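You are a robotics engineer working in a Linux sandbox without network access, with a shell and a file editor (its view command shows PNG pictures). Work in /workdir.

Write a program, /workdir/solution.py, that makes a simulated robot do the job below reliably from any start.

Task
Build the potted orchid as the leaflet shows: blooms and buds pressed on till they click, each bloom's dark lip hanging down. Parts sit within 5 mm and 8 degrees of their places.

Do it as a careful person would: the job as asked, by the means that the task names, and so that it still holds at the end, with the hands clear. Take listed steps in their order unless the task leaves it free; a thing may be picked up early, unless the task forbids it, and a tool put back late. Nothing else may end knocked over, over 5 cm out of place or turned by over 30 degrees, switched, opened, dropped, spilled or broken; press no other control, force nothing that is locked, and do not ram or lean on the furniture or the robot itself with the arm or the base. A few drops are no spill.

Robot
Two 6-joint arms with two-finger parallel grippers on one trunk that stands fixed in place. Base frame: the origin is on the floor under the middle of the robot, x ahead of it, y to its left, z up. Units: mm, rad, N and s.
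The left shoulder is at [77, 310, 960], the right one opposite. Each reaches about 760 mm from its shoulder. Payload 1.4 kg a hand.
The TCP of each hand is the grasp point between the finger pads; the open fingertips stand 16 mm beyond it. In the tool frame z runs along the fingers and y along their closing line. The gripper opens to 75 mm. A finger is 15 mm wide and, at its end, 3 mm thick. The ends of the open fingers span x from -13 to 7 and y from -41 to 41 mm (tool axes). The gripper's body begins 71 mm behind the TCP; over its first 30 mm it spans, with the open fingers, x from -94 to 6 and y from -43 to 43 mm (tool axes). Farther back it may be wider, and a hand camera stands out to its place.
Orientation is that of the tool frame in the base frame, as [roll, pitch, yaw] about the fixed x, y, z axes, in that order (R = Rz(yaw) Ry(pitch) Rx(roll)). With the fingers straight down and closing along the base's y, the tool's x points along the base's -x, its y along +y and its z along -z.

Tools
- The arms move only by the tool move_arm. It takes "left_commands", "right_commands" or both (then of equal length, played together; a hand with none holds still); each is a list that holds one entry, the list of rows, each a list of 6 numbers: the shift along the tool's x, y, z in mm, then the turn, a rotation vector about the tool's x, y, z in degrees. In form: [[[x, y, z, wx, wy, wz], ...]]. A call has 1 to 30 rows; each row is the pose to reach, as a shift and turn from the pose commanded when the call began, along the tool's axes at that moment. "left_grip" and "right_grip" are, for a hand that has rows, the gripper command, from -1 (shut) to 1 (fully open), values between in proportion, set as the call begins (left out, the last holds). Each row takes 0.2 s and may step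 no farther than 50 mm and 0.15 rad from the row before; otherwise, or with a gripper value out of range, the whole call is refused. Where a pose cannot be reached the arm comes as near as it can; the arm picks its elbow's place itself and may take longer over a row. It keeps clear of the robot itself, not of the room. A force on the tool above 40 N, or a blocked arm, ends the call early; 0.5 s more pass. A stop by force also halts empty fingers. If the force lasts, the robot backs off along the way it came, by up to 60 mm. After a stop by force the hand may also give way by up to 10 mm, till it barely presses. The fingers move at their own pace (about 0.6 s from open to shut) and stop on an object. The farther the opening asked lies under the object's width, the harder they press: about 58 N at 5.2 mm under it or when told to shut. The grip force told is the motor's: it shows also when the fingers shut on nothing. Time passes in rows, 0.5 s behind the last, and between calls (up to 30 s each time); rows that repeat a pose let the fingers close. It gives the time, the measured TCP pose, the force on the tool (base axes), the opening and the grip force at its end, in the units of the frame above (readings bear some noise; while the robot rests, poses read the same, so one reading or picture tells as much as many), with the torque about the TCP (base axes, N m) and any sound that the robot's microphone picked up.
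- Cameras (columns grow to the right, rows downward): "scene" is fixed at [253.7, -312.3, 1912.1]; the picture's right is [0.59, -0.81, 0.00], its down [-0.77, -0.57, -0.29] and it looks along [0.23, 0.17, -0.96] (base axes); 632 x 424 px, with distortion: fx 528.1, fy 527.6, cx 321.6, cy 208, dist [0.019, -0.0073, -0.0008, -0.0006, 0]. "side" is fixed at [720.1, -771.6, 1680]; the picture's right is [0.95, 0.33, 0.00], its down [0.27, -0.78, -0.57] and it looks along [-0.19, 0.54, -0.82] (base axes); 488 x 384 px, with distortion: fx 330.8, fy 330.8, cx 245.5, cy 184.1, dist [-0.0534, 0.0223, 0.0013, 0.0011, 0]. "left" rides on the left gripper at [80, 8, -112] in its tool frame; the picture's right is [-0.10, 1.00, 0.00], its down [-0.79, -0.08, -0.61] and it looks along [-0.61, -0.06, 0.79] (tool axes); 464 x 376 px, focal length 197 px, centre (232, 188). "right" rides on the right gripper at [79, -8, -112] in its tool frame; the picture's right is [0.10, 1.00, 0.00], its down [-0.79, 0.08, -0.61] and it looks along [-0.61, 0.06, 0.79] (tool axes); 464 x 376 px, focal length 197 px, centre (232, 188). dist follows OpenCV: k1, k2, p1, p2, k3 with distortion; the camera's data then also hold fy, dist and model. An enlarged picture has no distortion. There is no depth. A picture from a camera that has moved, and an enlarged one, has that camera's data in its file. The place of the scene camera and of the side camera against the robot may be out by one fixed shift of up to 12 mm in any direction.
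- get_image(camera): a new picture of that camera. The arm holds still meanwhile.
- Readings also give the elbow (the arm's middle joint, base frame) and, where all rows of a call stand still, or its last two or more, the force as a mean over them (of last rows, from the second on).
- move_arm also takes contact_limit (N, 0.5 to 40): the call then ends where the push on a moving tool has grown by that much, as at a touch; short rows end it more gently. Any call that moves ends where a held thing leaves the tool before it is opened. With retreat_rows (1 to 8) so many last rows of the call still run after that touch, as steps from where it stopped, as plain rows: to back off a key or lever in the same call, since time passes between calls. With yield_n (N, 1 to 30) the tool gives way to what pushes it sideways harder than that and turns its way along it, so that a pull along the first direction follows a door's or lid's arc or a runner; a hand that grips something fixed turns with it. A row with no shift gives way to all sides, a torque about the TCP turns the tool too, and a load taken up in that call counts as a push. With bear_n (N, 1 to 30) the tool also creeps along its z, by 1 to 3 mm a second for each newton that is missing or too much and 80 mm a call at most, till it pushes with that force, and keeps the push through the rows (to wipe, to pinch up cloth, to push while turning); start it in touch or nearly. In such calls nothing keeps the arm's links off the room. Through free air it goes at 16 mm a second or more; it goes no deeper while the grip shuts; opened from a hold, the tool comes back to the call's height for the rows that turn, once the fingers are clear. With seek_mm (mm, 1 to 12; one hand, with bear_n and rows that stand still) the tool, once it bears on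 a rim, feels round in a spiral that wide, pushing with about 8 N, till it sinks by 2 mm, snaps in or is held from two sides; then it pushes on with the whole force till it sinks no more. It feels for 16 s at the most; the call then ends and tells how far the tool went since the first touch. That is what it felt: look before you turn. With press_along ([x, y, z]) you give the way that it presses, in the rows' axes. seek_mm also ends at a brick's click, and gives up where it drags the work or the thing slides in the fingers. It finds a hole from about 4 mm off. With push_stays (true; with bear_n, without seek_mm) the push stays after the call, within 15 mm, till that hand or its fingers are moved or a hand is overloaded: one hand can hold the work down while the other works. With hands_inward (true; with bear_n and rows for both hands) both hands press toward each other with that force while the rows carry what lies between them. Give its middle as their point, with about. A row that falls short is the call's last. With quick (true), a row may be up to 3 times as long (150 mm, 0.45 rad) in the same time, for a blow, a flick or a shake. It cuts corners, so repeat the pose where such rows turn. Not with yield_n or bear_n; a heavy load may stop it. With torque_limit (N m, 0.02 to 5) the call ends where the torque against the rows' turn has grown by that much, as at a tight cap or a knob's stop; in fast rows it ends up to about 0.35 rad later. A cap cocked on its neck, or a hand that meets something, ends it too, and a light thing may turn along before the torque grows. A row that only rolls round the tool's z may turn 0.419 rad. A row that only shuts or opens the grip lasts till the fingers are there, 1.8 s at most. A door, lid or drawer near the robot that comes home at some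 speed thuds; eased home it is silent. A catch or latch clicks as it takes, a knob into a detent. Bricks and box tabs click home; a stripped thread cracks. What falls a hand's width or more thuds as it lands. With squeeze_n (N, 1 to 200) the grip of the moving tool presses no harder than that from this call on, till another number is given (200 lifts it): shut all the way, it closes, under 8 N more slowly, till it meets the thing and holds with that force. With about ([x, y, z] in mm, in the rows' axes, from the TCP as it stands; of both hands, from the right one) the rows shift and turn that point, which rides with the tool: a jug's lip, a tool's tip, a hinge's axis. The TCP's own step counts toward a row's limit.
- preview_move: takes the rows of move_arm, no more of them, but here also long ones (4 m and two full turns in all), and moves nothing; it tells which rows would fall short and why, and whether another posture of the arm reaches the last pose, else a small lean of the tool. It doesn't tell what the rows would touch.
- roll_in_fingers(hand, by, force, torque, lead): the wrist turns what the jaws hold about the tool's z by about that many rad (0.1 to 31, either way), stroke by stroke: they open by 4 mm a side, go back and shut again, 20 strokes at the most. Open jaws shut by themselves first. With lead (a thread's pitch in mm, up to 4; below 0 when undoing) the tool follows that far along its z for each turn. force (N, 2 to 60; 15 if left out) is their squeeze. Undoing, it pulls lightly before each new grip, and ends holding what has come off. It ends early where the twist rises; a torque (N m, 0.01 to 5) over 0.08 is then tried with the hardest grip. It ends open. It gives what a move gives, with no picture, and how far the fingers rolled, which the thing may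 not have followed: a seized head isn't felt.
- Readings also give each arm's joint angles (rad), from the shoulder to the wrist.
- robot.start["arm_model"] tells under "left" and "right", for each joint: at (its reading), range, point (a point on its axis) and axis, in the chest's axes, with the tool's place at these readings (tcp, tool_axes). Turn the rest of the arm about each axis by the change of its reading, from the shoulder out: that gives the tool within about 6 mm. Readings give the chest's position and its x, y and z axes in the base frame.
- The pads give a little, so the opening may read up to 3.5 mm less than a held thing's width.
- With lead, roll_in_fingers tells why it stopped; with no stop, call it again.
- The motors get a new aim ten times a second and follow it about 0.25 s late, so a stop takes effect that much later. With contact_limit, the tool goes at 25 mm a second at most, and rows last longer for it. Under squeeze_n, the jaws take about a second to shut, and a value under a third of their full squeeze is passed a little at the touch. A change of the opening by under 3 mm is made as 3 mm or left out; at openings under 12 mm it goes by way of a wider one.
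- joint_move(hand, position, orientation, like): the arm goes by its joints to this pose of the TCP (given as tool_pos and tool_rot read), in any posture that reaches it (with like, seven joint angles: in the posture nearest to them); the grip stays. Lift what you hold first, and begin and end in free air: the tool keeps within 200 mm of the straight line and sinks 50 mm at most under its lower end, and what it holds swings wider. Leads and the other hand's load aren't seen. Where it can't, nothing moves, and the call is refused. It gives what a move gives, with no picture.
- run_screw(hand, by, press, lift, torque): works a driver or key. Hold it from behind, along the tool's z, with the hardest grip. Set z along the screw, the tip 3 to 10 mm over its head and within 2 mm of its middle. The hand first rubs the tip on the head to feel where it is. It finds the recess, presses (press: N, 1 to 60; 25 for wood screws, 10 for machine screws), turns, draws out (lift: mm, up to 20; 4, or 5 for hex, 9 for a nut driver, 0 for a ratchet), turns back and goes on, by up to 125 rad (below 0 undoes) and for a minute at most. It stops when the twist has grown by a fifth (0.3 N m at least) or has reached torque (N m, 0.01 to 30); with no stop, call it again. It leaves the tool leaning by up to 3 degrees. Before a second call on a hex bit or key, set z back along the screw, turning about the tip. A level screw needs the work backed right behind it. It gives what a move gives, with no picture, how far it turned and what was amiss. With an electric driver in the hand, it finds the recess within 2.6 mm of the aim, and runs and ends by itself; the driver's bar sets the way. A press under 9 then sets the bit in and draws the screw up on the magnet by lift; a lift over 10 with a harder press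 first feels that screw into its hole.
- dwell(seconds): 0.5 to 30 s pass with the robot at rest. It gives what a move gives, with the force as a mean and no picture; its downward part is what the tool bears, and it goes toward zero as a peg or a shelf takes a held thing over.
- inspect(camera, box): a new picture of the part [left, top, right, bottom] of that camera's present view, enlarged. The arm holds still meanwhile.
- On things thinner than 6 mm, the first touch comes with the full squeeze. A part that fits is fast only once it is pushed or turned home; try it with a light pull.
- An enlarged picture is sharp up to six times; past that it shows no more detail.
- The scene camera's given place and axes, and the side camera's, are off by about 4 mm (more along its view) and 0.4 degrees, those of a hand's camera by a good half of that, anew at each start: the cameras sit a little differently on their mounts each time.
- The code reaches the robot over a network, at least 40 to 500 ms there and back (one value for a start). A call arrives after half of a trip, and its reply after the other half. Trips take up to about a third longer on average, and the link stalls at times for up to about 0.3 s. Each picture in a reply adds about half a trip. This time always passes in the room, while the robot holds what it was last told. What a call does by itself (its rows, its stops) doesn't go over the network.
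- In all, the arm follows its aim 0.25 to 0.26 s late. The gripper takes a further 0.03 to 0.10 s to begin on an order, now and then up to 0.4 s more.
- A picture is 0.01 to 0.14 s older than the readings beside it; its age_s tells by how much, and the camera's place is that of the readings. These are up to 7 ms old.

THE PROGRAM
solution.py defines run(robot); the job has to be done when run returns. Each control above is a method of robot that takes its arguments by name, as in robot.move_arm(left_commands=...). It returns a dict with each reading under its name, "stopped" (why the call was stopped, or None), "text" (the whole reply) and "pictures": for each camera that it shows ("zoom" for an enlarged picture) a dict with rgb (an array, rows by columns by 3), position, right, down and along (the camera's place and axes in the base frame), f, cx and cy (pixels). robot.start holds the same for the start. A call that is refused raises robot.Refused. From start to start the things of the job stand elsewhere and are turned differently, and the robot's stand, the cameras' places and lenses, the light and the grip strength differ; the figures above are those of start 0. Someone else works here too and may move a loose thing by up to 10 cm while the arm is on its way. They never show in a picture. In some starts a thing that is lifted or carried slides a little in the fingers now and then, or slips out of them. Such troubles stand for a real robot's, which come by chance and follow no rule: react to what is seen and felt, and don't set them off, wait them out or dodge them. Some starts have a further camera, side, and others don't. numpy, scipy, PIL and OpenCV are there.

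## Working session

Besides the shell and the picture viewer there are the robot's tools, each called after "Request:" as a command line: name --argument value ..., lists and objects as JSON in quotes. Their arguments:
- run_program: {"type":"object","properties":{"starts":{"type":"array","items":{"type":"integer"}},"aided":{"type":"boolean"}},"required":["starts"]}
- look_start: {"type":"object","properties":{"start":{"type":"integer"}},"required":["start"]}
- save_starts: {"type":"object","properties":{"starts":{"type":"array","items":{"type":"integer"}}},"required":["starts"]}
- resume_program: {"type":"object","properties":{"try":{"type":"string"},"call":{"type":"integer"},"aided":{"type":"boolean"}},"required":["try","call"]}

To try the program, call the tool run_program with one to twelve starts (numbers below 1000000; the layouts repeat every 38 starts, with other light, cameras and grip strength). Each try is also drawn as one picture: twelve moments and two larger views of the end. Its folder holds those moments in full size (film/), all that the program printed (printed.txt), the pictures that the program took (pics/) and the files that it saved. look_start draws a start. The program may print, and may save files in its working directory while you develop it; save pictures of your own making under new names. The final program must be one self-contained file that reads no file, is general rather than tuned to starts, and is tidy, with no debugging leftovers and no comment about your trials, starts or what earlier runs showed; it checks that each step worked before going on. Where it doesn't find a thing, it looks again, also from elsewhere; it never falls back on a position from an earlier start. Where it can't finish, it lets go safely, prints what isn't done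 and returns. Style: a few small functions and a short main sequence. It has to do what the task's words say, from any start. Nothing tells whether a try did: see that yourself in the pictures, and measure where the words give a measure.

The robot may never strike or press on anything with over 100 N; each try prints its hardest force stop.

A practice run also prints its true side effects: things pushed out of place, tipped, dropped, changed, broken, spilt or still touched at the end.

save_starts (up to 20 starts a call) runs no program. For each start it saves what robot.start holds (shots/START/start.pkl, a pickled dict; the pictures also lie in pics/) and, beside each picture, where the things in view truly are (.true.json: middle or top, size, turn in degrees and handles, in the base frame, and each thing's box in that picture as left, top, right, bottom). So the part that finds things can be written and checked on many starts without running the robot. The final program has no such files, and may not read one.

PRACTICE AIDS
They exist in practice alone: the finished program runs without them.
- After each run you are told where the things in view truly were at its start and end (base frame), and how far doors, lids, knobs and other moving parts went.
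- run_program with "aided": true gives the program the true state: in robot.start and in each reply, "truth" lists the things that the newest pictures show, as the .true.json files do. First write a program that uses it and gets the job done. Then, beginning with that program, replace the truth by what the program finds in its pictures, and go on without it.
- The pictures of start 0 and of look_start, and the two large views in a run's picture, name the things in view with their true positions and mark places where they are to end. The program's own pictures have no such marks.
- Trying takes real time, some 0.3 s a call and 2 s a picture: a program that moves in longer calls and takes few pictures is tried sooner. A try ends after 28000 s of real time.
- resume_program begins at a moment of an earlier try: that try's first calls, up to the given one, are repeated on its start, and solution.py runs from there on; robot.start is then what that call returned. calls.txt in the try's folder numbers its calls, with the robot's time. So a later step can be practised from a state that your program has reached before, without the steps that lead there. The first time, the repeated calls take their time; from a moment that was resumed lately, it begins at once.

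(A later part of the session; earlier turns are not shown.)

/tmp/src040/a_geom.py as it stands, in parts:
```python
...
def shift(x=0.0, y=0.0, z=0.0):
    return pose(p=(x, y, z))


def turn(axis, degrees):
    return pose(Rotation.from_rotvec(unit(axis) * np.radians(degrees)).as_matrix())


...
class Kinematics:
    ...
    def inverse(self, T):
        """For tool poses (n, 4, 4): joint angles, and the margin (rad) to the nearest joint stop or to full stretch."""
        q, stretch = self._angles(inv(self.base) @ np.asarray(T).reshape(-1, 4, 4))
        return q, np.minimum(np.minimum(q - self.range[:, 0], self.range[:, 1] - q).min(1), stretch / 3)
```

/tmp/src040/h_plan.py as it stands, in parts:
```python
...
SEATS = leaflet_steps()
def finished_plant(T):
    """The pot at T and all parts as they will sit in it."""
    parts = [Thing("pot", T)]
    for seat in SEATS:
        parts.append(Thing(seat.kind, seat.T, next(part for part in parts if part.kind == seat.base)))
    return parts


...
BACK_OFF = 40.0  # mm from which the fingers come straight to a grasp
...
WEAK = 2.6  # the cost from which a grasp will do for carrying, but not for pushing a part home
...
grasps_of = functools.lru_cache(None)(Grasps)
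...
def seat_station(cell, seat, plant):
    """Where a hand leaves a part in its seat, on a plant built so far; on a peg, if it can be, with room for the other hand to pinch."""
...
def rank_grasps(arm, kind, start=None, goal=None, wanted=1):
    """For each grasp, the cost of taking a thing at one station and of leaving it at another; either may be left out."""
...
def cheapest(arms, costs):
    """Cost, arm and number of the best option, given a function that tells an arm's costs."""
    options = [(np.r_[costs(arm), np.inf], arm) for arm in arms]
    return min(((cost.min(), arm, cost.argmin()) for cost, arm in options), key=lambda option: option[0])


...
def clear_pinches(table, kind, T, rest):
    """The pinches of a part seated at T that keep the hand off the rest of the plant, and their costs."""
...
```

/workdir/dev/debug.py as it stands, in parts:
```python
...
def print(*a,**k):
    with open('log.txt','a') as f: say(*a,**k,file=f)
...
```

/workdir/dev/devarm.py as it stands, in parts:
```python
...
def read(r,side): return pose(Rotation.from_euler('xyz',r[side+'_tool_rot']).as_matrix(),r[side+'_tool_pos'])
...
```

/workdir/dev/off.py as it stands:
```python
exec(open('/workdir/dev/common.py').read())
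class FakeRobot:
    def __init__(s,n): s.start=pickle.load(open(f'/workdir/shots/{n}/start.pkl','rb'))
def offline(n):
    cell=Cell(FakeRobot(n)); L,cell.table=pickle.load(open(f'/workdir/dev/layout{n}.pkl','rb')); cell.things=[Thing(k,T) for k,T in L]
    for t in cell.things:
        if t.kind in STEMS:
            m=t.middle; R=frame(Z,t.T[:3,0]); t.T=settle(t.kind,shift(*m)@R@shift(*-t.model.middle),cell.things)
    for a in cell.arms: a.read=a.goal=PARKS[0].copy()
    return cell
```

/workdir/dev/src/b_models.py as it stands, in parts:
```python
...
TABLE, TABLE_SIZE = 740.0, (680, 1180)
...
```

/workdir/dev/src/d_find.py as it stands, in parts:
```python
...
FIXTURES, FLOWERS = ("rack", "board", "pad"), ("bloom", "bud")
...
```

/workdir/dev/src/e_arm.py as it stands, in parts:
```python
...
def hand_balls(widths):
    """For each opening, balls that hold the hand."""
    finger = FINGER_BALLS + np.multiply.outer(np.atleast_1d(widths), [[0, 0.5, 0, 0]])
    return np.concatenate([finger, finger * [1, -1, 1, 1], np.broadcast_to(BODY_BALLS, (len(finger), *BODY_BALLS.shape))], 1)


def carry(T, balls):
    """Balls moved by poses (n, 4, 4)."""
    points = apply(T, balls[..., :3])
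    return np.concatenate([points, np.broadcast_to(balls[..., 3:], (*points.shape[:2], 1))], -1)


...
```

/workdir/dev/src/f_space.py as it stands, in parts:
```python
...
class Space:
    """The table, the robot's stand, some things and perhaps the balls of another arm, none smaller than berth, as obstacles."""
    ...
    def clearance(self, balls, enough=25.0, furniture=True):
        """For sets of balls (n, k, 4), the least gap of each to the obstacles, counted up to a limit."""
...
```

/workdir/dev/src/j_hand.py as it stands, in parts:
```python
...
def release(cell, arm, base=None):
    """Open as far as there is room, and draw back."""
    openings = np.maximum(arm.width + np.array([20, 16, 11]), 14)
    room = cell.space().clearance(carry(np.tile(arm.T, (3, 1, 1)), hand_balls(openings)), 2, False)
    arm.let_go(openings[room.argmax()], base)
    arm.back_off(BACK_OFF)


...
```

```bash
cd /workdir; cat dev/src/f_space.py dev/src/g_cell.py
```

```text
# ---------------------------------------------------------------- keeping clear

ROBOT_BOXES = [((-300, -450, 0), (180, 450, 874)), ((-90, -50, 0), (20, 50, 1800)), ((-300, 500, 0), (215, 1000, 920)),
               ((0, 240, 0), (125, 360, 1010)), ((0, -360, 0), (125, -240, 1010))]
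ROOM = 14.0  # mm kept free around an arm that travels
LINK_ROOM = 17.0  # mm more kept between a link and the things or the other arm
BALL_SIZES = np.array([3.5, 8, 12, 18, 38, LINK])


def box_distance(points, low, high):
    out = np.maximum(np.asarray(low) - points, points - np.asarray(high))
    return np.linalg.norm(np.maximum(out, 0), axis=-1) + np.minimum(out.max(-1), 0)


def past_robot(eyes, point):
    """Whether the lines of sight from some places to a point miss the robot's stand."""
    rays = point + np.multiply.outer(np.linspace(0.1, 1, 12), eyes - point)
    return np.all([box_distance(rays, *corners).min(0) > 0 for corners in ROBOT_BOXES], 0)


def gap_to(tree, balls, enough):
    """The gap between each ball and some points, counted up to a limit."""
    gaps = np.full(balls.shape[:-1], float(enough))
    for group in balls[..., 3] < 10, balls[..., 3] >= 10:
        part = balls[group]
        gaps[group] = tree.query(part[:, :3], distance_upper_bound=part[:, 3].max(initial=0) + enough)[0] - part[:, 3]
    return np.minimum(gaps, enough)


class Space:
    """The table, the robot's stand, some things and perhaps the balls of another arm, none smaller than berth, as obstacles."""

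    def __init__(self, table, things, balls=None, margin=0.0, berth=12.0):
        self.table, self.margin = table, margin
        self.stand, self.flat = [(np.eye(4), *corners) for corners in ROBOT_BOXES], [(np.eye(4), (*table[0], 0), (*table[1], TABLE))]
        self.flat += [(inv(t.T), t.model.vertices.min(0), t.model.vertices.max(0)) for t in things if t.kind in FIXTURES]
        self.trees = [(cKDTree(np.concatenate([np.zeros((1, 3))] + [t.skin for t in things if t.kind not in FIXTURES + ("leaflet",)])), 0)]
        self.trees += [(cKDTree(t.skin), 15) for t in things if t.kind == "leaflet"]
        if balls is not None:
            sizes = np.maximum(BALL_SIZES[np.searchsorted(BALL_SIZES, balls[:, 3])], berth)
            self.trees += [(cKDTree(balls[sizes == size, :3]), size) for size in set(sizes)]

    def clearance(self, balls, enough=25.0, furniture=True):
        """For sets of balls (n, k, 4), the least gap of each to the obstacles, counted up to a limit."""
        links, balls = balls[..., 3:] == LINK, balls + [0, 0, 0, self.margin]
        wide = balls + [0, 0, 0, LINK_ROOM]
        guarded = np.where(links, wide, balls)
        gaps = np.min([gap_to(tree, wide if thick == LINK else guarded, enough + thick) - thick for tree, thick in self.trees], 0)
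        low, back = balls[..., 2] - balls[..., 3] < TABLE + 30 + enough, balls[..., 0] - balls[..., 3] < 215 + enough
        for boxes, near, spare in ((self.flat, low, 0), (self.stand, back, self.margin + 8)) if furniture else ():
            for T, *corners in boxes:
                gaps[near] = np.minimum(gaps[near], box_distance(apply(T, balls[near, :3]), *corners) - balls[near, 3] + spare)
        return gaps.min(1)

    def room(self, arm, poses, width, load=None, enough=ROOM):
        """For tool poses: the clearance of the arm, or a number far below zero where it can't reach."""
        qs, margin = arm.kin.inverse(poses)
        gaps = np.full(len(qs), -99.0)
        reached = np.flatnonzero(margin > 0.045)
        for part in np.array_split(reached, len(reached) // 400 + 1) if len(reached) else ():
            gaps[part] = self.clearance(arm.balls(qs[part], np.broadcast_to(width, len(qs))[part], load), enough)
        return gaps


def travel(a, b):
    return np.linalg.norm((a - b) * LEVER, axis=-1)


def waypoints(arm, ends, n=500):
    """Joint angles to try on the way: behind and above its ends at first, then farther and farther afield."""
    rng = np.random.default_rng(0)
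    near = [shift(z=up) @ T @ shift(z=-back) for up, back in ((0, 50), (50, 0), (70, 70), (0, 120), (150, 0)) for T in arm.kin.chain(ends)[0]]
    qs, margin = arm.kin.inverse(np.array(near))
    mixed = ends[0] + rng.uniform(-0.3, 1.3, (n, 6)).clip(0, 1) * (ends[1] - ends[0])
    spread = np.linspace(0.2, 0.7, n)[:, None]
    far = (mixed + spread * (rng.normal(size=(n, 6)) - np.eye(6)[1])).clip(*(arm.kin.range + [0.08, -0.08]).T)
    return np.r_[qs[margin > 0.06], far]


def way_out(arm, space, q):
    """Joint angles that lead in a straight line from q to where the arm has room, without coming nearer to anything."""
    T, options = arm.kin.forward(q), []
    for i, way in enumerate(unit([-T[:3, 2], Z, Z - T[:3, 2], *(side * T[:3, a] for a in (0, 1) for side in (1, -1))])):
        poses = np.array([shift(*way * mm) @ T for mm in range(0, 100, 6)])
        room = space.room(arm, poses, arm.width, arm.load)
        room[np.maximum.accumulate(np.maximum.accumulate(room) - room) > 1.5] = -FAR
        options.append((room.max() - room.argmax() / 8 - i / 3, poses[:room.argmax() + 1]))
        if room.max() >= ROOM and not i:
            break
    return arm.kin.inverse(max(options, key=lambda option: option[0])[1])[0]


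def find_route(arm, space, start, goal, overhang):
    """Joint angles between which the arm can travel in straight joint moves, or None. A tree of ways grows from either end.

    What the hand carries keeps over the table, but for that overhang.
    """
    ends, load = np.array([start, goal]), arm.load
    at_ends = space.clearance(arm.balls(ends, load=load))

    def inland(qs):
        return inside(space.table, arm.kin.chain(qs)[0][:, :3, 3]) if arm.held else np.zeros(len(qs))

    shore = min(*inland(ends), 80) - overhang

    def advance(a, b):
        """b if the way there is free, else a place short of the obstacle."""
        qs = np.linspace(a, b, int(travel(a, b) / np.clip(at_ends.min() + space.margin, 5, 12)) + 2)
        need = np.minimum(ROOM, (at_ends - 1.5 + 0.15 * travel(qs[:, None], ends)).min(1))
        for i in range(0, len(qs), 16):
            part = np.s_[i:i + 16]
            blocked = (space.clearance(arm.balls(qs[part], load=load), ROOM) < need[part]) | (inland(qs[part]) < shore)
            if blocked.any():
                return qs[max(i + blocked.argmax() - 4, 0)]
        return b

    def extend(tree, target):
        way = min(tree, key=lambda way: travel(way[-1], target))
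        tree.append(way + [advance(way[-1], target)])
        return tree[-1]

    def shorten(route):
        k = next(k for k in range(len(route) - 1, 0, -1) if k == 1 or advance(route[0], route[k]) is route[k])
        return [route[0]] + (shorten(route[k:]) if k < len(route) - 1 else [route[k]])

    if advance(start, goal) is goal:
        return ends
    trees = [[start]], [[goal]]
    for i, target in enumerate(waypoints(arm, ends) if at_ends.min() + space.margin > -8 else ()):
        one = extend(trees[i % 2], target)
        two = extend(trees[1 - i % 2], one[-1])
        if two[-1] is one[-1]:
            route = (one + two[-2::-1])[::1 - 2 * (i % 2)]
            for _ in range(2):
                route = shorten([q for a, b in zip(route, route[1:]) for q in np.linspace(a, b, 3, endpoint=False)] + route[-1:])[::-1]
            return np.array(route)
    return None


def paced(route, step=42.0):
    """Joint angles along a route that start and end gently and slow down at its corners."""
    rows = []
    for a, b in zip(route, route[1:]):
        t = np.linspace(0, 1, int(travel(a, b) / step) + 3)[1:]
        rows.append(a + np.outer(0.3 * t + 0.7 * t * t * (3 - 2 * t), b - a))
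    return np.concatenate(rows)


# ---------------------------------------------------------------- the robot among the things

PARKS = np.array([(-0.6, -0.9, 2.3, 1.1, 1.57, 0), (0.25, -0.9, 2.3, 1.1, 1.57, 0)])
DOWNWARD = np.array([turn(Z, yaw) @ turn(Y, -tilt) @ turn(Y, 180) @ turn(Z, roll)
                     for yaw in range(-120, 121, 15) for tilt in range(4, 110, 12) for roll in range(-90, 91, 30)])


class Cell:
    """Both arms, the cameras and what is known about the things."""

    def __init__(self, robot):
        self.robot, self.arms = robot, [Arm(robot, side) for side in SIDES]
        self.lenses = {name: robot.start["pictures"][name] for name in ("scene", *SIDES)}
        self.whites = {name: grey_of(picture["rgb"]) for name, picture in self.lenses.items()}
        self.scene, self.table, self.things, self.missed = camera_of(self.lenses["scene"]), None, [], []
        self.seated, self.done, self.rng = {}, set(), np.random.default_rng(0)

    def all(self, kind):
        return [thing for thing in self.things if thing.kind == kind]

    def loose(self, kind):
        return [thing for thing in self.all(kind) if thing.loose]

    def one(self, kind):
        if not self.all(kind):
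            raise Trouble(f"the {kind} isn't in sight")
        return self.all(kind)[0]

    @property
    def pot(self):
        return self.one("pot")

    @property
    def plant(self):
        return [self.pot, *self.seated.values()]

    def forget(self, thing):
        """Give up a thing that isn't where it was, with all that sits on it."""
        for part in [t for t in self.things if t.parent is thing]:
            self.forget(part)
        self.things.remove(thing)
        self.seated = {seat: part for seat, part in self.seated.items() if part is not thing}
        self.done &= set(self.seated)

    def other(self, arm):
        return self.arms[arm is self.arms[0]]

    def space(self, without=(), more=(), **options):
        """The obstacles that no hand holds."""
        left_out = [arm.held for arm in self.arms] + list(without)
        return Space(self.table, [t for t in self.things if t not in left_out] + list(more), **options)

    def around(self, arm, margin=0.0):
        """The obstacles for an arm, among them the other arm."""
        other = self.other(arm)
        return self.space(balls=other.balls(other.q, load=other.load)[0], margin=margin)

    def go(self, arm, q, margin=0.0, yields=True):
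        """Travel to joint angles, around whatever is in the way; the other arm makes room if it may."""
        other = self.other(arm)
        yields = yields and not other.held
        if yields and Space(self.table, [], other.balls(other.q)[0]).clearance(arm.balls(q, load=arm.load), 60, False)[0] < 60:
            self.park(other)
        for overhang in 15, 300:
            space = self.around(arm, margin)
            out, back = way_out(arm, space, arm.q), way_out(arm, space, q)[::-1]
            route = find_route(arm, space, out[-1], back[0], overhang)
            if route is not None:
                arm.trim = np.zeros(6)
                return arm.follow(np.r_[out[1:], paced(route), back[1:]])
            if yields:
                self.park(other)
        raise Trouble(f"the {arm.side} arm has no free way")

    def park(self, arm, which=0):
        if travel(arm.q, PARKS[which]) > 80:
            self.go(arm, PARKS[which], yields=False)

    def photo(self, arm, point, radius, marks=()):
        """An enlarged view of a point's surroundings from an arm's camera, whose place is set right by marks: (model, pose) pairs."""
        lens, c = self.lenses[arm.side], apply(inv(arm.eye), point)
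        size = np.array(lens["rgb"].shape[1::-1])
        half = size / 2 * np.clip(2 * radius * lens["f"] / max(c[2], 1) / size[1], 1 / 6, 1)
        centre = np.clip(c[:2] / max(c[2], 1) * lens["f"] + [lens["cx"], lens["cy"]], half, size - half)
        picture = self.robot.inspect(camera=arm.side, box=np.round(np.r_[centre - half, centre + half]).astype(int).tolist())["pictures"]["zoom"]
        arm.read = arm.nominal.inverse(camera_of(picture) @ inv(arm.given_mount))[0][0]
        view, other = View(picture, self.whites[arm.side], arm.eye), self.other(arm)
        view.focus = point
        view.cover_balls(arm.balls(arm.q)[0] + [0, 0, 0, 0.7])
        view.hide(PALM, arm.T)
        if marks:
            view.camera = view.camera @ shift(*-sighted_shift(view, marks, 15))
        view.cover_balls(other.balls(other.q)[0] + [0, 0, 0, 1 if marks else 3])
        return view

    def shapes(self, thing):
        """The models and poses of a thing and of all that sits on it."""
        return [(thing.model, thing.T)] + [shape for part in self.things if part.parent is thing for shape in self.shapes(part)]

    def masked(self, view, thing):
        """A view with what other things hide of a thing left out."""
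        view = view.copy()
        if thing.kind == "pot":
            walls = apply(thing.T, MODELS["walls"].skin(2))
            view.cover(walls[(walls - thing.middle)[:, :2] @ unit((view.camera[:3, 3] - thing.middle)[:2]) > 25], 2)
        for other in self.things:
            near = np.linalg.norm(np.cross(other.middle - thing.middle, unit(thing.middle - view.camera[:3, 3])))
            if other is not thing and other.kind not in ("leaflet", "pad", "board") and near < thing.model.radius + other.model.radius + 10:
                view.cover(other.skin, other.model.spacing)
        return view

    def estimates(self, things, views, poses=None):
        """First guesses of the poses of things; how far off each may be depends on what holds it."""
        found = []
        for thing, T in zip(things, poses or [thing.T for thing in things]):
            base, middle = found[0] if found and thing.parent is things[0] else None, thing.model.middle
            if base:
                prior = leeway(thing.local, (0.8, 0.8, 3), (3, 3, 6))
            elif thing.kind == "pot":
                T = upright(T, 7)
                prior = leeway(T, (3, 3, 2), (0.1, 0.1, 2), SOIL * Z)
            elif isinstance(thing.parent, Arm):
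                prior = leeway(thing.local, (3, 2, 3), (3, 6, 3), apply(inv(thing.local), 9 * Z))
            elif thing.kind in STEMS and thing.parent:
                prior = leeway(T, 2.5, (1, 1, 4), STEMS[thing.kind][0])
            else:
                prior = leeway(T, 6, 7, middle)
            found.append(Estimate(thing.model, T, prior, [self.masked(view, thing) for view in views], base))
        return found

    def survey(self):
        """Look over the table with the scene camera, and add what isn't known yet, but not where close looks have twice found nothing."""
        height, width = self.lenses["scene"]["rgb"].shape[:2]
        boxes = [[round(k) for k in (i * width / 3, j * height / 3, (i + 1) * width / 3, (j + 1) * height / 3)] for j in range(3) for i in range(3)]
        view = View(mosaic([self.robot.inspect(camera="scene", box=b)["pictures"]["zoom"] for b in boxes]), self.whites["scene"], self.scene)
        for arm in self.arms:
            view.cover_balls(arm.balls(arm.q)[0] + [0, 0, 0, 8])
        if self.table is None:
            self.table, self.things = find_table(view), [find_leaflet(view)]
        for one, other in itertools.combinations(self.missed, 2):
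            if np.linalg.norm(one.middle - other.middle) < 15:
                view.hide(one.model, one.T, 3 * view.scale(one.middle))
        find_things(view, self.things, self.table)
        for pot in self.all("pot"):
            if pot.T[0, 0] < 0:
                pot.T = pot.T @ turn(Z, 180)

    def viewpoints(self, arm, point, ahead, space, room=ROOM):
        """Joint angles from which an arm has a point at that place in its tool frame, and the lines of sight."""
        poses = shift(*point) @ DOWNWARD @ shift(*-np.asarray(ahead, float))
        qs, margin = arm.kin.inverse(poses)
        poses, qs = poses[margin > 0.1], qs[margin > 0.1]
        eyes = (poses @ arm.mount)[:, :3, 3]
        free = (space.room(arm, poses, arm.width, arm.load, room) >= room) & past_robot(eyes, point)
        return qs[free], unit(point - eyes[free])


def solve_calibration(cell, sightings, fingers, seen):
    """The arms' errors and the pot's pose that best explain the pictures of the pot and of the fingers."""
    own_spread = np.r_[np.full(6, 0.04), 0.002, np.full(3, 1.6), np.full(3, 0.005), np.full(3, 2.0), np.full(3, 0.002)]
    spread = np.r_[own_spread, own_spread, 10, 10, 4, 0.003, 0.003, 0.03, 1, 1, 0.3, 0.001, 0.001, 0.005]

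    def adopt(p):
        for arm, own in zip(cell.arms, p[:38].reshape(2, 19)):
            arm.offsets, arm.backlash, arm.mount = own[:6], own[6], arm.given_mount @ untwist(own[7:13])
            arm.kin.range = arm.nominal.range + np.c_[own[:6].clip(0, None), own[:6].clip(None, 0)]
            foot = arm.kin.points[0]
            arm.kin.base = untwist(p[38:44]) @ shift(*foot) @ untwist(own[13:]) @ shift(*-foot)
        cell.pot.T = seen @ untwist(p[44:])

    def misses(p):
        adopt(p * spread)
        terms = [p]
        for arm in cell.arms:
            qs = [read + arm.offsets + arm.backlash * way * np.eye(6)[0] for read, way, _, _ in sightings[arm.side]]
            for T, (_, _, M, root) in zip(arm.kin.chain(qs)[0] if qs else (), sightings[arm.side]):
                terms.append(root @ twist(inv(T @ arm.mount @ M) @ cell.pot.T))
            terms += [root @ twist(inv(arm.mount @ M)) for M, root in fingers[arm.side]]
        return np.concatenate(terms)

    adopt(least_squares(misses, np.zeros(len(spread)), loss="soft_l1", f_scale=3, max_nfev=12).x * spread)


def in_camera(estimate):
    """An estimate's pose in its one camera's frame, and the root of its information matrix."""
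    return inv(estimate.views[0].camera) @ estimate.T, np.linalg.cholesky(inv(estimate.covariance)).T


def sight_pot(cell, arm, doubt):
    view, pot = cell.photo(arm, apply(cell.pot.T, SOIL * Z), 65 + doubt), cell.pot
    view.doubt = np.array([0.5, 0.5, 0.5, 0.0015, 0.0015, 0.0015])
    view = cell.masked(view, pot)
    T = slide(view, pot.model, pot.T, doubt, np.arange(-3, 4) * doubt / 30)
    found, = fit([Estimate(pot.model, T, leeway(T, 25, 6, SOIL * Z), [view])], (20, 14, 10, 6, 4, 3, 3))
    return [(arm.read, arm.way, *in_camera(found))] if found.share > 0.6 else []


def sight_fingers(cell, arm):
    """Pictures of an arm's own fingertips against a bare part of the table."""
    spots = box(cell.table[0, 0] + np.arange(100, 500, 40), np.linspace(cell.table[0, 1] + 70, cell.table[1, 1] - 70, 26), [TABLE])
    taken = cKDTree(np.concatenate([t.model.skin(12) @ t.T[:3, :3].T + t.T[:3, 3] for t in cell.things])[:, :2]).query(spots[:, :2])[0]
    for spot in spots[np.argsort(0.1 * np.linalg.norm(spots - arm.kin.points[0], axis=1) - np.minimum(taken, 120))]:
        qs, _ = cell.viewpoints(arm, spot, -arm.mount[:3, 3] * 1.2, cell.around(arm), 40)
        if len(qs):
            cell.go(arm, qs[travel(qs, arm.q).argmin()])
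            break
    found = []
    for width in (60, 25):
        arm.grip(width)
        view = cell.photo(arm, apply(arm.T, -5 * Z), 0.45 * width + 15)
        view.rgb, view.doubt = view.rgb / np.percentile(view.rgb, 90, axis=(0, 1)).astype(np.float32), view.doubt / 4
        view.depth[:] = FAR
        estimate, = fit([Estimate(gripper_model(arm.width), arm.T, leeway(arm.T, 4, 1), [view])], (24, 16, 10, 6, 4, 3))
        found += [in_camera(estimate)] if estimate.share > 0.6 else []
    return found


def calibrate(cell):
    """Find how far the arms and cameras are off their readings, by looking at the pot from many postures."""
    sightings, fingers, seen = {side: [] for side in SIDES}, {side: [] for side in SIDES}, cell.pot.T
    for arm in cell.arms:
        visited = [PARKS[0]]
        for i in range(14):
            known = len(sightings[arm.side])
            margin, ahead = (45, 240) if known < 3 else (15, (110, 200)[i % 2])
            qs, sights = cell.viewpoints(arm, apply(cell.pot.T, SOIL * Z), (15, 0, ahead), cell.around(arm, margin))
            qs = qs[sights[:, 2] < -0.55]
            if known < 8 and len(qs):
                novelty = np.linalg.norm((qs[:, None] - visited) * [3, 1.5, 1.5, 1.5, 1.5, 0.7], axis=2).min(1)
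                visited.append(qs[novelty.argmax() if known else np.abs(qs[:, 3:] - [0, 1.57, 0]).sum(1).argmin()])
                with contextlib.suppress(Trouble):
                    cell.go(arm, visited[-1], margin)
                    sightings[arm.side] += sight_pot(cell, arm, 70 if known < 2 else 40 if known < 4 else 12)
                    solve_calibration(cell, sightings, fingers, seen)
        if len(sightings[arm.side]) < 6:
            raise Trouble(f"the {arm.side} camera doesn't find the pot")
        fingers[arm.side] = sight_fingers(cell, arm)
        solve_calibration(cell, sightings, fingers, seen)
        cell.park(arm)
    error = (cell.pot.T - seen)[:2, 3]
    cell.scene, cell.table = shift(*error) @ cell.scene, cell.table + error
    for thing in cell.things:
        if thing is not cell.pot:
            thing.T = shift(*error) @ thing.T
```

```bash
cd /workdir; cat dev/f11.py; cat dev/g8.py | head -40; cat dev/common.py
```

```text
"""Planner dry run: python dev/f11.py starts"""
exec(open('/workdir/dev/off.py').read())
def tag(t): return '%s(%.0f,%.0f)'%(t.kind.split()[0][0]+t.kind.split()[-1][:2],*t.middle[:2])
def move_aside(cell,thing,st):
    if st is None: raise Trouble('nohold')
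    c,arm,k=best_grasp(cell,thing,st)
    print('[%s %s%.1f>%.0f,%.0f]'%(tag(thing),arm.side[0],c,*apply(st.poses[0],thing.model.middle)[:2]),end=' '); thing.T=st.poses[0]
def pick_up(cell,thing,goal,relayed):
    c,arm,k=best_grasp(cell,thing,goal,relayed=relayed); g=grasps_of(thing.kind)
    if c==np.inf: print('!lost',end=''); return None
    arm.held=thing; thing.parent=arm; thing.local=inv(g.T[k]); arm.width=g.width[k]; print('%s%.1f'%(arm.side[0],c),end=''); return arm
def hand_over(cell,arm,goal):
    try: T,k2=find_meeting(cell,arm,goal); print('{a%.0f}'%angle(inv(arm.held.local)[:3,2],grasps_of(arm.held.kind).T[k2][:3,2]),end='')
    except Trouble: print('!!meet',end='')
    return arm
for n in map(int,sys.argv[1:]):
    cell=offline(n); t0=time.time()
    if cell.pot.T[0,0]<0: cell.pot.T=cell.pot.T@turn(Z,180)
    place=choose_pot_place(cell); track=pot_track(cell.pot.T,place); print('START',n,cell.pot.T[:2,3].round(),place[:2,3].round(),end=' ')
    for tr in track,np.zeros((0,3)):
      try: clear_away(cell,place,tr)
      except Trouble as e: print('!!',e,end=' ')
      cell.pot.T=place; print('|',end=' ')
    for seat in (SEATS[1::-1] if place[1,3]>0 else SEATS[:2])+SEATS[2:]:
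        goal=seat_station(cell,seat,[x for x in cell.things if x.parent or x.kind=='pot'])
        loose=[x for x in cell.all(seat.kind) if x.loose]
        if not loose: continue
        print(' %d%s:'%(SEATS.index(seat),'*'*(seat.base!='pot' and not goal.pinches)),end='')
        try: arm=fetch(cell,seat.kind,goal); thing=arm.held; arm.held=None; arm.width=75
        except Trouble as e: print('!!',e,end=' '); thing=loose[0]
        thing.parent=cell.all(seat.base)[0]; thing.local=seat.T
    print(' time %.0f'%(time.time()-t0),flush=True)
exec(open('/workdir/dev/off.py').read())
def draw_layout(cell,place=None):
    im=np.full((330,560,3),255,np.uint8); px=lambda p:np.c_[280-p[:,1]*0.42,330-(p[:,0]-100)*0.42].astype(np.int32)
    cv2.polylines(im,[px(box(cell.table[:,0],cell.table[:,1],[0])[[0,1,3,2]])],True,(0,0,0))
    for b in (300,-300):
        for r in (490,690): cv2.circle(im,tuple(px(np.array([[60,b]]))[0].tolist()),int(r*.42),(200,200,255))
    col={'bloom':(255,0,200),'bud':(200,150,0),'pot':(90,60,0),'leaflet':(150,150,150)}
    for t in sorted(cell.things,key=lambda t:t.kind not in FIXTURES):
        for piece,_ in t.model.pieces: cv2.fillConvexPoly(im,cv2.convexHull(px(apply(t.T,t.model.vertices[piece]))),(230,210,170) if t.kind in FIXTURES else col.get(t.kind,(0,130,0)))
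    if place is not None:
        for t in finished_plant(place):
            for x,y in px(apply(t.T,t.model.skin(9))): im[np.clip(y,0,329),np.clip(x,0,559)]=(255,0,0)
    return im
if __name__=='__main__':
  ims=[]
  for n in map(int,sys.argv[2:]):
    cell=offline(n)
    if cell.pot.T[0,0]<0: cell.pot.T=cell.pot.T@turn(Z,180)
    t=time.time(); P=choose_pot_place(cell); tr=pot_track(cell.pot.T,P)
    print(n,cell.pot.T[:2,3].round(),'->',P[:2,3].round(),round(np.degrees(np.arctan2(P[1,0],P[0,0]))),[t.kind for t in cell.things if t.loose and in_track(t,tr)],'%.0fs'%(time.time()-t),flush=True)
    im=draw_layout(cell,P); cv2.putText(im,str(n),(5,20),0,0.7,(0,0,0),2); ims.append(im)
  while len(ims)%3: ims.append(ims[0]*0)
  Image.fromarray(np.vstack([np.hstack(ims[i:i+3]) for i in range(0,len(ims),3)])).save(sys.argv[1])
import glob,pickle,json,sys,time
for f in sorted(glob.glob('/workdir/dev/src/*.py')): exec(compile(open(f).read(),f,'exec'))
exec(open('/workdir/dev/debug.py').read()); print=say
from PIL import Image
np.set_printoptions(precision=2,suppress=True,linewidth=200)
def loadpic(path):
    p=json.load(open(path[:-4]+'.json')); p['rgb']=np.array(Image.open(path).convert('RGB')); return p
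def draw(view,model,T,img=None,col=(255,255,0),up=1):
    if img is None: img=np.clip(view.rgb*170,0,255).astype(np.uint8).copy(); img=cv2.resize(img,None,fx=up,fy=up,interpolation=cv2.INTER_CUBIC)
    a,n,c=outline(view,model,T,3)
    if len(a):
      for p in view.project(apply(T,a)):
        x,y=np.round((p+.5)*up-.5).astype(int)
        if 0<=x<img.shape[1] and 0<=y<img.shape[0]: img[y,x]=col
    return img
def sheet(imgs,out,cols=4,scale=1):
    if scale!=1: imgs=[cv2.resize(i,None,fx=scale,fy=scale,interpolation=cv2.INTER_AREA) for i in imgs]
    h=max(i.shape[0] for i in imgs);w=max(i.shape[1] for i in imgs); rows=(len(imgs)+cols-1)//cols
    M=np.zeros((h*rows,w*cols,3),np.uint8)
    for k,i in enumerate(imgs): M[(k//cols)*h:(k//cols)*h+i.shape[0],(k%cols)*w:(k%cols)*w+i.shape[1]]=i
    Image.fromarray(M).save(out)
def label(img,t):
    cv2.putText(img,str(t),(3,14),cv2.FONT_HERSHEY_SIMPLEX,0.5,(255,255,0),1); return img
def greywhite(rgb):
    x=rgb.reshape(-1,3).astype(float); s=x.sum(1); k=(s>np.percentile(s,50))&((x.max(1)-x.min(1))<0.25*x.max(1))
    return np.median(x[k],0) if k.sum()>50 else np.full(3,130.)
def bundle(make,params,obs,sig,rounds=(6,4,3,3),spreads=None,verbose=True):
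    """obs: list of dict(views=[...],T=pose,spread=info,prior=pose). Refines shape params and the poses."""
    params=np.array(params,float); p0=params.copy(); n=len(params)
    for reach in rounds:
        cache={}
        def shape(arg):
            if arg not in cache:
                mk=make if arg is None else lambda p:make(p,arg)
                m=mk(params); cache[arg]=m,np.stack([(mk(params+np.eye(n)[k]*1e-3).vertices-m.vertices)/1e-3 for k in range(n)],-1)
            return cache[arg]
        H=np.diag(np.asarray(sig,float)**-2.0*np.ones(n)); g=H@(p0-params); R=[]
        for o in obs:
            m,dV=shape(o.get('arg'))
            o['T'],o['share'],_=fit(m,o['T'],o['views'],o['spread'],(reach,reach),o.get('prior'))
            T=o['T']; A=np.zeros((6+n,6+n)); A[:6,:6]=o['spread']; bb=np.zeros(6+n)
            if o.get('prior') is not None: bb[:6]=o['spread']@twist(inv(T)@o['prior'])
            for view in o['views']:
                a,b,t,normal,colour=outline(view,m,T,3.0)
                if len(a)<8: continue
                local=m.vertices[a]+(m.vertices[b]-m.vertices[a])*t[:,None]
                miss,clear=find_edges(view,view.project(apply(T,local)),normal,colour,reach)
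                M=inv(view.camera)@T; c=apply(M,local)
                slope=(np.c_[normal,-np.sum(normal*c[:,:2],1)/c[:,2]]*(view.f/c[:,2:]))@M[:3,:3]
                d=dV[a]+(dV[b]-dV[a])*t[:,None,None]
                Jm=np.c_[slope,np.cross(local,slope),np.einsum('nc,nck->nk',slope,d)]
                w=(clear>0.3)/(1+(miss/max(reach/2.5,1))**2)**2*0.25
                A+=Jm.T@(Jm*w[:,None]); bb+=Jm.T@(miss*w); R.append(np.abs(miss[clear>0.3]))
            S=A[6:,:6]@np.linalg.inv(A[:6,:6]); H+=A[6:,6:]-S@A[:6,6:]; g+=bb[6:]-S@bb[:6]
        params+=np.linalg.solve(H,g)
        if verbose: print('reach',reach,'median miss px',np.median(np.concatenate(R)).round(3),'share',np.mean([o['share'] for o in obs]).round(3))
    return params,np.sqrt(np.diag(np.linalg.inv(H)))
def run_pics(run):
    """call number -> path of the zoom picture"""
    calls=[int(l.split()[0]) for l in open(f'/workdir/runs/{run}/calls.txt') if l.split()[-1]=='inspect']
    files=sorted(glob.glob(f'/workdir/runs/{run}/pics/*_zoom.png'),key=lambda f:int(f.split('/')[-1].split('_')[0]))
    return dict(zip(calls,files))
class Replay:
    """the recorded locate calls of one step"""
    def __init__(s,run,k):
        s.run=run; s.cell=restore(f'/workdir/runs/{run}/c_build_step{max(k,0):02d}.pkl'); s.pics=run_pics(run)
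        p=f'/workdir/runs/{run}/states{k:02d}.pkl'
        s.states=pickle.load(open(p,'rb')) if os.path.exists(p) else [x for x in pickle.load(open(f'/workdir/runs/{run}/states.pkl','rb')) if k<0 or x['seat']==k]
        s.cell.robot=s; s.cell.missed=[]
        for a in s.cell.arms: a.__dict__.update({k:v for k,v in dict(drift=np.eye(4)).items() if k not in a.__dict__})
    def inspect(s,camera,box): return dict(pictures=dict(zoom=loadpic(s.pics[s.call])))
    def set_things(s,st):
        c=s.cell; c.things=[Thing(k,T.copy()) for k,T,_,_ in st['things']]
        for a in c.arms: a.held=None
        for t,(k,T,up,cl) in zip(c.things,st['things']):
            t.clicked=cl
            if isinstance(up,str): t.parent=c.arms[SIDES.index(up)]; t.parent.held=t
            elif up is not None: t.parent=c.things[up]
        c.seated={SEATS[a]:c.things[b] for a,b in st['seated'].items()}
    def set_arms(s,qs):
        for a,(read,way,width) in zip(s.cell.arms,qs): a.read,a.way,a.width=read,way,width
    def views(s,st):
        out=[]
        for call,side,doubt,qs in st['views']:
            s.set_arms(qs); s.call=call; arm=s.cell.arms[SIDES.index(side)]
            v=s.cell.photo(arm,arm.T[:3,3],50); v.doubt=doubt.copy(); out.append(v)
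        s.set_arms(st['arms']); return out
    def load(s,st):
        s.set_things(st); v=s.views(st); return [s.cell.things[i] for i in st['idx']],v
def ov(estimates,h=300,txt=''):
    ims=[overlay(estimates,j) for j in range(len(estimates[0].views))]
    im=np.concatenate([cv2.resize(i,(i.shape[1]*h//i.shape[0],h),interpolation=cv2.INTER_AREA) for i in ims],1)
    cv2.putText(im,txt,(3,h-6),0,0.5,(255,255,255),1); return im
```

```bash
cd /workdir; cat dev/off.py; cat dev/ed.py; cat > /tmp/w1.py <<'E'
exec(open('/workdir/dev/off.py').read())
def clear_grasps(table, part, rest):
    grasps = grasps_of(part.kind)
    firm = np.flatnonzero(grasps.cost < WEAK)
    poses = part.T @ grasps.T[firm]
    space=Space(table, rest)
    room = np.min([space.clearance(carry(poses@shift(z=-back), hand_balls(grasps.release[firm])), 5, False) for back in (0,BACK_OFF)],0)
    return poses[room > 1], grasps.cost[firm][room > 1]
cell=offline(1)
plant = finished_plant(shift(z=TABLE))
t=time.time()
needs = [clear_pinches(cell.table, part.kind, part.T, plant[:i]) if part.kind in FLOWERS else clear_grasps(cell.table,part,plant[:i]) for i, part in enumerate(plant) if i]
print([len(n[0]) for n in needs],time.time()-t)
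for x in 470,490,505,520,535:
  for yaw in -10,0,10:
    row=[]
    for y in range(-180,181,30):
        T=shift(x,y)@turn(Z,yaw)
        r=[max((arm.kin.inverse(T @ poses)[1] - 0.03 * cost).max() for arm in cell.arms) for poses, cost in needs]
        row.append('%5.2f/%-2d'%(min(r),np.argmin(r)))
    print(x,'%3d'%yaw,*row)
print(time.time()-t)
E
python /tmp/w1.py; sed -n 60,149p dev/src/a_geom.py
```

```text
exec(open('/workdir/dev/common.py').read())
class FakeRobot:
    def __init__(s,n): s.start=pickle.load(open(f'/workdir/shots/{n}/start.pkl','rb'))
def offline(n):
    cell=Cell(FakeRobot(n)); L,cell.table=pickle.load(open(f'/workdir/dev/layout{n}.pkl','rb')); cell.things=[Thing(k,T) for k,T in L]
    for t in cell.things:
        if t.kind in STEMS:
            m=t.middle; R=frame(Z,t.T[:3,0]); t.T=settle(t.kind,shift(*m)@R@shift(*-t.model.middle),cell.things)
    for a in cell.arms: a.read=a.goal=PARKS[0].copy()
    return cell
"""sub(file, old, new): exact unique replacement in dev/src"""
import glob
def sub(f,old,new):
    p=glob.glob('/workdir/dev/src/%s_*.py'%f)[0] if len(f)==1 else f
    s=open(p).read(); assert s.count(old)==1,(p,s.count(old),old[:60]); open(p,'w').write(s.replace(old,new))
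def redef(f,name,new):
    """replace a top-level def/class, or a method (name with 4 leading blanks)"""
    import re
    p=glob.glob('/workdir/dev/src/%s_*.py'%f)[0]; s=open(p).read(); ind=name[:len(name)-len(name.lstrip())]
    m=re.search(r'^%s(def|class) %s\b.*?(?=^\n*%s|\Z)'%(ind,name.strip(),r'\n(?=\S)' if not ind else r'\n(?= {0,4}\S)'),s,re.S|re.M); assert m,name
    if new: s=s[:m.start()]+new.strip('\n')+'\n'+s[m.end():]
    else: s=s[:m.start()]+s[m.end():].lstrip('\n')
    open(p,'w').write(s)
[73, 28, 66, 25, 1928, 86, 374, 150, 510, 209, 564, 477, 2098, 9, 158, 104, 450, 207, 512] 26.591077089309692
470 -10  0.31/3   0.29/3   0.26/3   0.23/3   0.18/3   0.12/3   0.00/3   0.10/3   0.14/13  0.16/13  0.22/13  0.28/9   0.31/3 
470   0  0.31/3   0.29/3   0.26/3   0.22/3   0.17/3   0.11/3  -0.05/3   0.03/1   0.06/1  -0.02/13  0.07/13  0.13/13  0.19/13
470  10  0.31/3   0.28/3   0.25/3   0.22/3   0.17/3   0.10/3  -0.00/3   0.01/1  -0.10/1  -0.06/1  -0.09/13 -0.03/13  0.03/13
490 -10  0.26/3   0.24/3   0.21/3   0.17/3   0.11/3  -0.01/3  -0.09/3  -0.06/3   0.09/3   0.15/3   0.20/3   0.23/3   0.26/3 
490   0  0.26/3   0.23/3   0.20/3   0.16/3   0.10/3  -0.06/3  -0.10/3  -0.06/3  -0.05/13  0.00/13  0.06/13  0.12/13  0.19/13
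490  10  0.26/3   0.23/3   0.20/3   0.15/3   0.09/3  -0.06/3  -0.10/3  -0.09/1  -0.11/1  -0.05/1  -0.09/13 -0.01/13  0.05/13
505 -10  0.22/3   0.19/3   0.16/3   0.11/3   0.01/3  -0.09/3  -0.13/3  -0.10/3  -0.06/3   0.09/3   0.15/3   0.18/3   0.21/3 
505   0  0.22/3   0.19/3   0.15/3   0.10/3  -0.02/3  -0.09/3  -0.13/3  -0.09/3  -0.05/13  0.02/13  0.07/13  0.13/13  0.20/13
505  10  0.21/3   0.19/3   0.15/3   0.09/3  -0.06/3  -0.10/3  -0.13/3  -0.12/1  -0.10/1  -0.04/1  -0.07/13 -0.04/13  0.02/13
520 -10  0.17/3   0.14/3   0.09/3  -0.00/3  -0.08/3  -0.12/3  -0.16/3  -0.13/3  -0.10/13 -0.06/3   0.08/3   0.13/3   0.16/3 
520   0  0.17/3   0.13/3   0.08/3  -0.03/3  -0.09/3  -0.13/3  -0.17/3  -0.13/3  -0.12/13 -0.04/3   0.08/3   0.13/3   0.17/3 
520  10  0.16/3   0.13/3   0.08/3  -0.06/3  -0.09/3  -0.13/3  -0.16/3  -0.14/1  -0.09/1  -0.03/1  -0.06/13 -0.03/13  0.03/13
535 -10  0.11/3   0.06/3  -0.06/3  -0.09/3  -0.12/3  -0.16/3  -0.20/3  -0.17/3  -0.13/3  -0.15/13 -0.07/3   0.04/3   0.10/3 
535   0  0.10/3   0.05/3  -0.06/3  -0.09/3  -0.12/3  -0.16/3  -0.20/3  -0.16/3  -0.14/13 -0.15/13 -0.06/3   0.05/3   0.10/3 
535  10  0.10/3   0.05/3  -0.07/3  -0.09/3  -0.13/3  -0.17/3  -0.20/3  -0.16/3  -0.12/3  -0.09/3  -0.06/3  -0.02/13  0.04/13
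28.53752613067627

def untwist(v):
    return pose(Rotation.from_rotvec(v[3:]).as_matrix(), v[:3])


def adjoint(T):
    """The matrix that turns a small twist in the frame T into the same motion in the frame that T is given in."""
    A = np.kron(np.eye(2), T[:3, :3])
    A[:3, 3:] = np.cross(np.eye(3), T[:3, 3]) @ T[:3, :3]
    return A


def gap(A, B):
    """Distance (mm) and angle (degrees) between two poses."""
    d = twist(inv(A) @ B)
    return np.linalg.norm(d[:3]), np.degrees(np.linalg.norm(d[3:]))


def angle(a, b):
    return np.degrees(np.arccos(np.clip(unit(a) @ unit(b), -1, 1)))


def wrap(a):
    return (a + np.pi) % (2 * np.pi) - np.pi


class Kinematics:
    """One arm: a turntable, three parallel joints and a wrist whose last two axes meet."""

    JOINTS = [0, 1, 3, 4, 5, 6]

    def __init__(self, start, side):
        model, chest = start["arm_model"][side], np.array(start["chest position"])
        self.at = np.array(model["at"])[self.JOINTS]
        self.range = np.array(model["range"])[self.JOINTS]
        self.points = np.array(model["point"])[self.JOINTS] + chest
        self.axes = unit(np.array(model["axis"])[self.JOINTS])
        tool_axes = Rotation.from_matrix(np.array(model["tool_axes"]).T).as_matrix()
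        self.tool = pose(tool_axes, np.array(model["tcp"]) + chest)
        p, a = self.points, self.axes
        wrist = p[4] + a[4] * ((p[5] - p[4]) @ a[4])
        self.wrist_in_tool = apply(inv(self.tool), wrist)
        ahead = np.cross(a[1], Z)
        plane = [complex((v - p[0]) @ ahead, v[2]) for v in (p[1], p[2], p[3], wrist)]
        self.shoulder, self.links = plane[0], np.diff(plane)
        self.base, self.offset = np.eye(4), np.zeros(6)
        self.offset = self.at - self._angles(self.tool[None])[0][0]

    def chain(self, q):
        """For joint angles (n, 6): the tool poses, and each joint's point and axis."""
        q = np.atleast_2d(q)
        T = np.tile(self.base, (len(q), 1, 1))
        points, axes = [], []
        for i in range(6):
            points.append(T[:, :3, :3] @ self.points[i] + T[:, :3, 3])
            axes.append(T[:, :3, :3] @ self.axes[i])
            step = np.tile(np.eye(4), (len(q), 1, 1))
            step[:, :3, :3] = Rotation.from_rotvec(np.outer(q[:, i] - self.at[i], self.axes[i])).as_matrix()
            step[:, :3, 3] = self.points[i] - step[:, :3, :3] @ self.points[i]
            T = T @ step
        return T @ self.tool, np.stack(points, 1), np.stack(axes, 1)

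    def forward(self, q):
        return self.chain(q)[0][0]

    def _angles(self, T):
        w = T[:, :3, :3] @ self.wrist_in_tool + T[:, :3, 3]
        flat = (w[:, 0] - self.points[0, 0]) + 1j * (w[:, 1] - self.points[0, 1])
        heading = np.angle(flat)
        ahead = np.c_[np.cos(heading), np.sin(heading), 0 * heading]
        left = np.cross(Z, ahead)
        z = T[:, :3, 2]
        pitch = np.arctan2(z[:, 2], np.sum(z * ahead, 1))
        lean = np.arcsin(np.clip(np.sum(z * left, 1), -1, 1))
        up = Z * np.cos(pitch)[:, None] - ahead * np.sin(pitch)[:, None]
        roll = np.arctan2(np.sum(T[:, :3, 1] * up, 1), -np.sum(T[:, :3, 0] * up, 1))
        l1, l2, l3 = np.abs(self.links)
        d = np.abs(flat) + 1j * w[:, 2] - l3 * np.exp(1j * pitch) - self.shoulder
        cosine = (np.abs(d) ** 2 - l1 ** 2 - l2 ** 2) / (2 * l1 * l2)
        bend = np.arccos(np.clip(cosine, -1, 1))
        upper = np.angle(d) + np.arctan2(l2 * np.sin(bend), l1 + l2 * np.cos(bend))
        a, hand = self.axes, self.tool[:3, 2]
        q = np.c_[heading * np.sign(a[0, 2]), -upper, bend, wrap(upper - bend - pitch),
                  lean * np.sign(np.cross(a[4], hand) @ a[3]), roll * np.sign(a[5] @ hand)]
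        return q + self.offset, np.where(np.abs(cosine) < 1, bend - 0.15, -0.15 - (np.abs(cosine) - 1))

    def inverse(self, T):
        """For tool poses (n, 4, 4): joint angles, and the margin (rad) to the nearest joint stop or to full stretch."""
        q, stretch = self._angles(inv(self.base) @ np.asarray(T).reshape(-1, 4, 4))
        return q, np.minimum(np.minimum(q - self.range[:, 0], self.range[:, 1] - q).min(1), stretch / 3)
```

```bash
cd /workdir; cat > /tmp/w2.py <<'E'
exec(open('/workdir/dev/off.py').read())
cell=offline(1)
cell.things=[t for t in cell.things if t.kind in FIXTURES]
x=float(sys.argv[1])
for y,yaw in (-75,0),(-120,0),(-165,0),(-210,0),(-165,-10),(-165,10),(150,-10),(190,-10):
    pl=finished_plant(shift(x,y,TABLE)@turn(Z,yaw)); row=[]; t=time.time()
    for i,s in enumerate(SEATS):
        st=seat_station(cell,s,pl[:i+1]); c,arm,k=cheapest(cell.arms,lambda a:rank_grasps(a,s.kind,goal=st))
        row.append('%s%3.1f%s'%(arm.side[0],c,'*' if s.base!='pot' and not st.pinches else ' '))
    print(x,y,yaw,*row,'%.0fs'%(time.time()-t),flush=True)
E
python /tmp/w2.py 520 > /tmp/w2a.txt & python /tmp/w2.py 480 > /tmp/w2b.txt; wait; cat /tmp/w2a.txt /tmp/w2b.txt
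```

```text
520.0 -75 0 r0.3  r2.2  l0.3  r4.3  l0.2  l0.7  l0.4  l0.8  r0.3  r0.1  r0.0  r1.0  l0.2  l0.7  l0.6  l0.2  l0.5  l0.5  l2.3  46s
520.0 -120 0 r0.3  r0.9  r0.3  r2.5  l0.2  l0.3  l0.0  l0.3  r0.4  l0.2  r0.1  l0.4  r0.2  l0.7  l0.5  l0.3  l0.6  l1.0  l3.6  23s
520.0 -165 0 r0.0  r0.7  r0.3  r2.2  l0.2  l0.0  l0.0  l0.0  l0.2  l0.1  r0.0  l0.3  r0.2  l0.5  l0.9  l3.8  l1.1  l2.2  r0.0* 24s
520.0 -210 0 r0.0  r0.4  r0.3  r1.4  r0.3  l0.0  l0.1  l0.0  l0.1  l0.1  r0.0  l0.2  r0.2  l1.3  l1.1  r0.3* l2.1  r0.3* r0.0* 25s
520.0 -165 -10 r0.3  r0.6  r0.3  r1.7  l0.2  l0.4  l0.2  l0.0  l0.4  l0.0  l0.2  l0.3  r0.2  l0.7  l0.3  l0.1  l0.6  l0.9  r0.0* 31s
520.0 -165 10 r0.3  r0.5  r0.3  r2.2  l0.2  l0.1  l0.2  l0.1  l0.4  l0.2  r0.0  l0.3  r0.2  l1.1  l1.4  r0.2* r2.2  r0.2* r0.0* 25s
520.0 150 -10 r0.6  l0.4  l0.3  l2.3  l0.3  l1.6  l0.8  l0.7  l0.5  l0.1* l0.0* l0.2* l0.2  r0.0* r1.4  r1.0  l0.5  l0.6  r0.3  19s
520.0 190 -10 l0.4  l0.3  l0.3  l1.6  l0.3  l1.7  l1.1  l1.1  l0.6  l0.1* l0.0* l0.2* l0.2  r0.0* r1.3  r0.7  r0.5  r0.2  r0.2  17s
480.0 -75 0 r0.3  r0.6  l0.3  r1.6  l0.3  l0.8  l0.5  l0.8  r0.3  r0.2  r0.1  l0.3  l0.2  l0.7  l0.4  l0.1  l0.4  l0.1  l2.4  46s
480.0 -120 0 r0.3  r0.3  l0.3  r1.2  l0.2  l0.4  l0.1  l0.5  l0.5  r0.4  r0.1  l0.1  l0.2  l0.6  l0.4  l0.1  l0.5  l0.7  r0.0* 25s
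480.0 -165 0 r0.0  r0.0  r0.3  r0.4  l0.2  l0.2  l0.0  l0.1  l0.2  r0.5  r0.0  l0.0  l0.4  l0.4  l0.4  l0.3  l0.9  l1.4  r0.0* 26s
480.0 -210 0 r0.0  r0.0  r0.3  r0.2  l0.2  l0.0  l0.0  l0.0  l0.0  l0.1  r0.0  l0.0  r0.5  l0.6  l0.8  l1.7  l1.5  r0.3* r0.0* 25s
480.0 -165 -10 r0.3  r0.1  r0.3  r0.3  l0.2  l0.5  l0.2  l0.2  l0.4  l0.2  r0.2  l0.1  l0.2  l0.7  l0.4  l0.1  l0.4  l0.3  l2.6  27s
480.0 -165 10 r0.0  r0.0  r0.3  r0.4  l0.2  l0.2  l0.3  l0.0  l0.5  l0.0  l0.0  l0.1  l0.5  l0.8  l1.2  r0.3* l1.4  r0.3* r0.0* 31s
480.0 150 -10 l0.0  l0.0  l0.3  l1.0  l0.6  r1.1  r0.9  l0.9  l0.4  l0.8  l1.4  l0.1* l0.2  r0.1* r2.0  r1.1  r0.4  r0.6  r0.1  22s
480.0 190 -10 l0.0  l0.0  l0.3  l0.3  l0.6  r2.1  l1.0  l0.9  l0.5  l0.2* l0.0* l0.1* r0.2  r2.2  r1.8  r1.1  r0.5  r0.5  r0.0  18s
```

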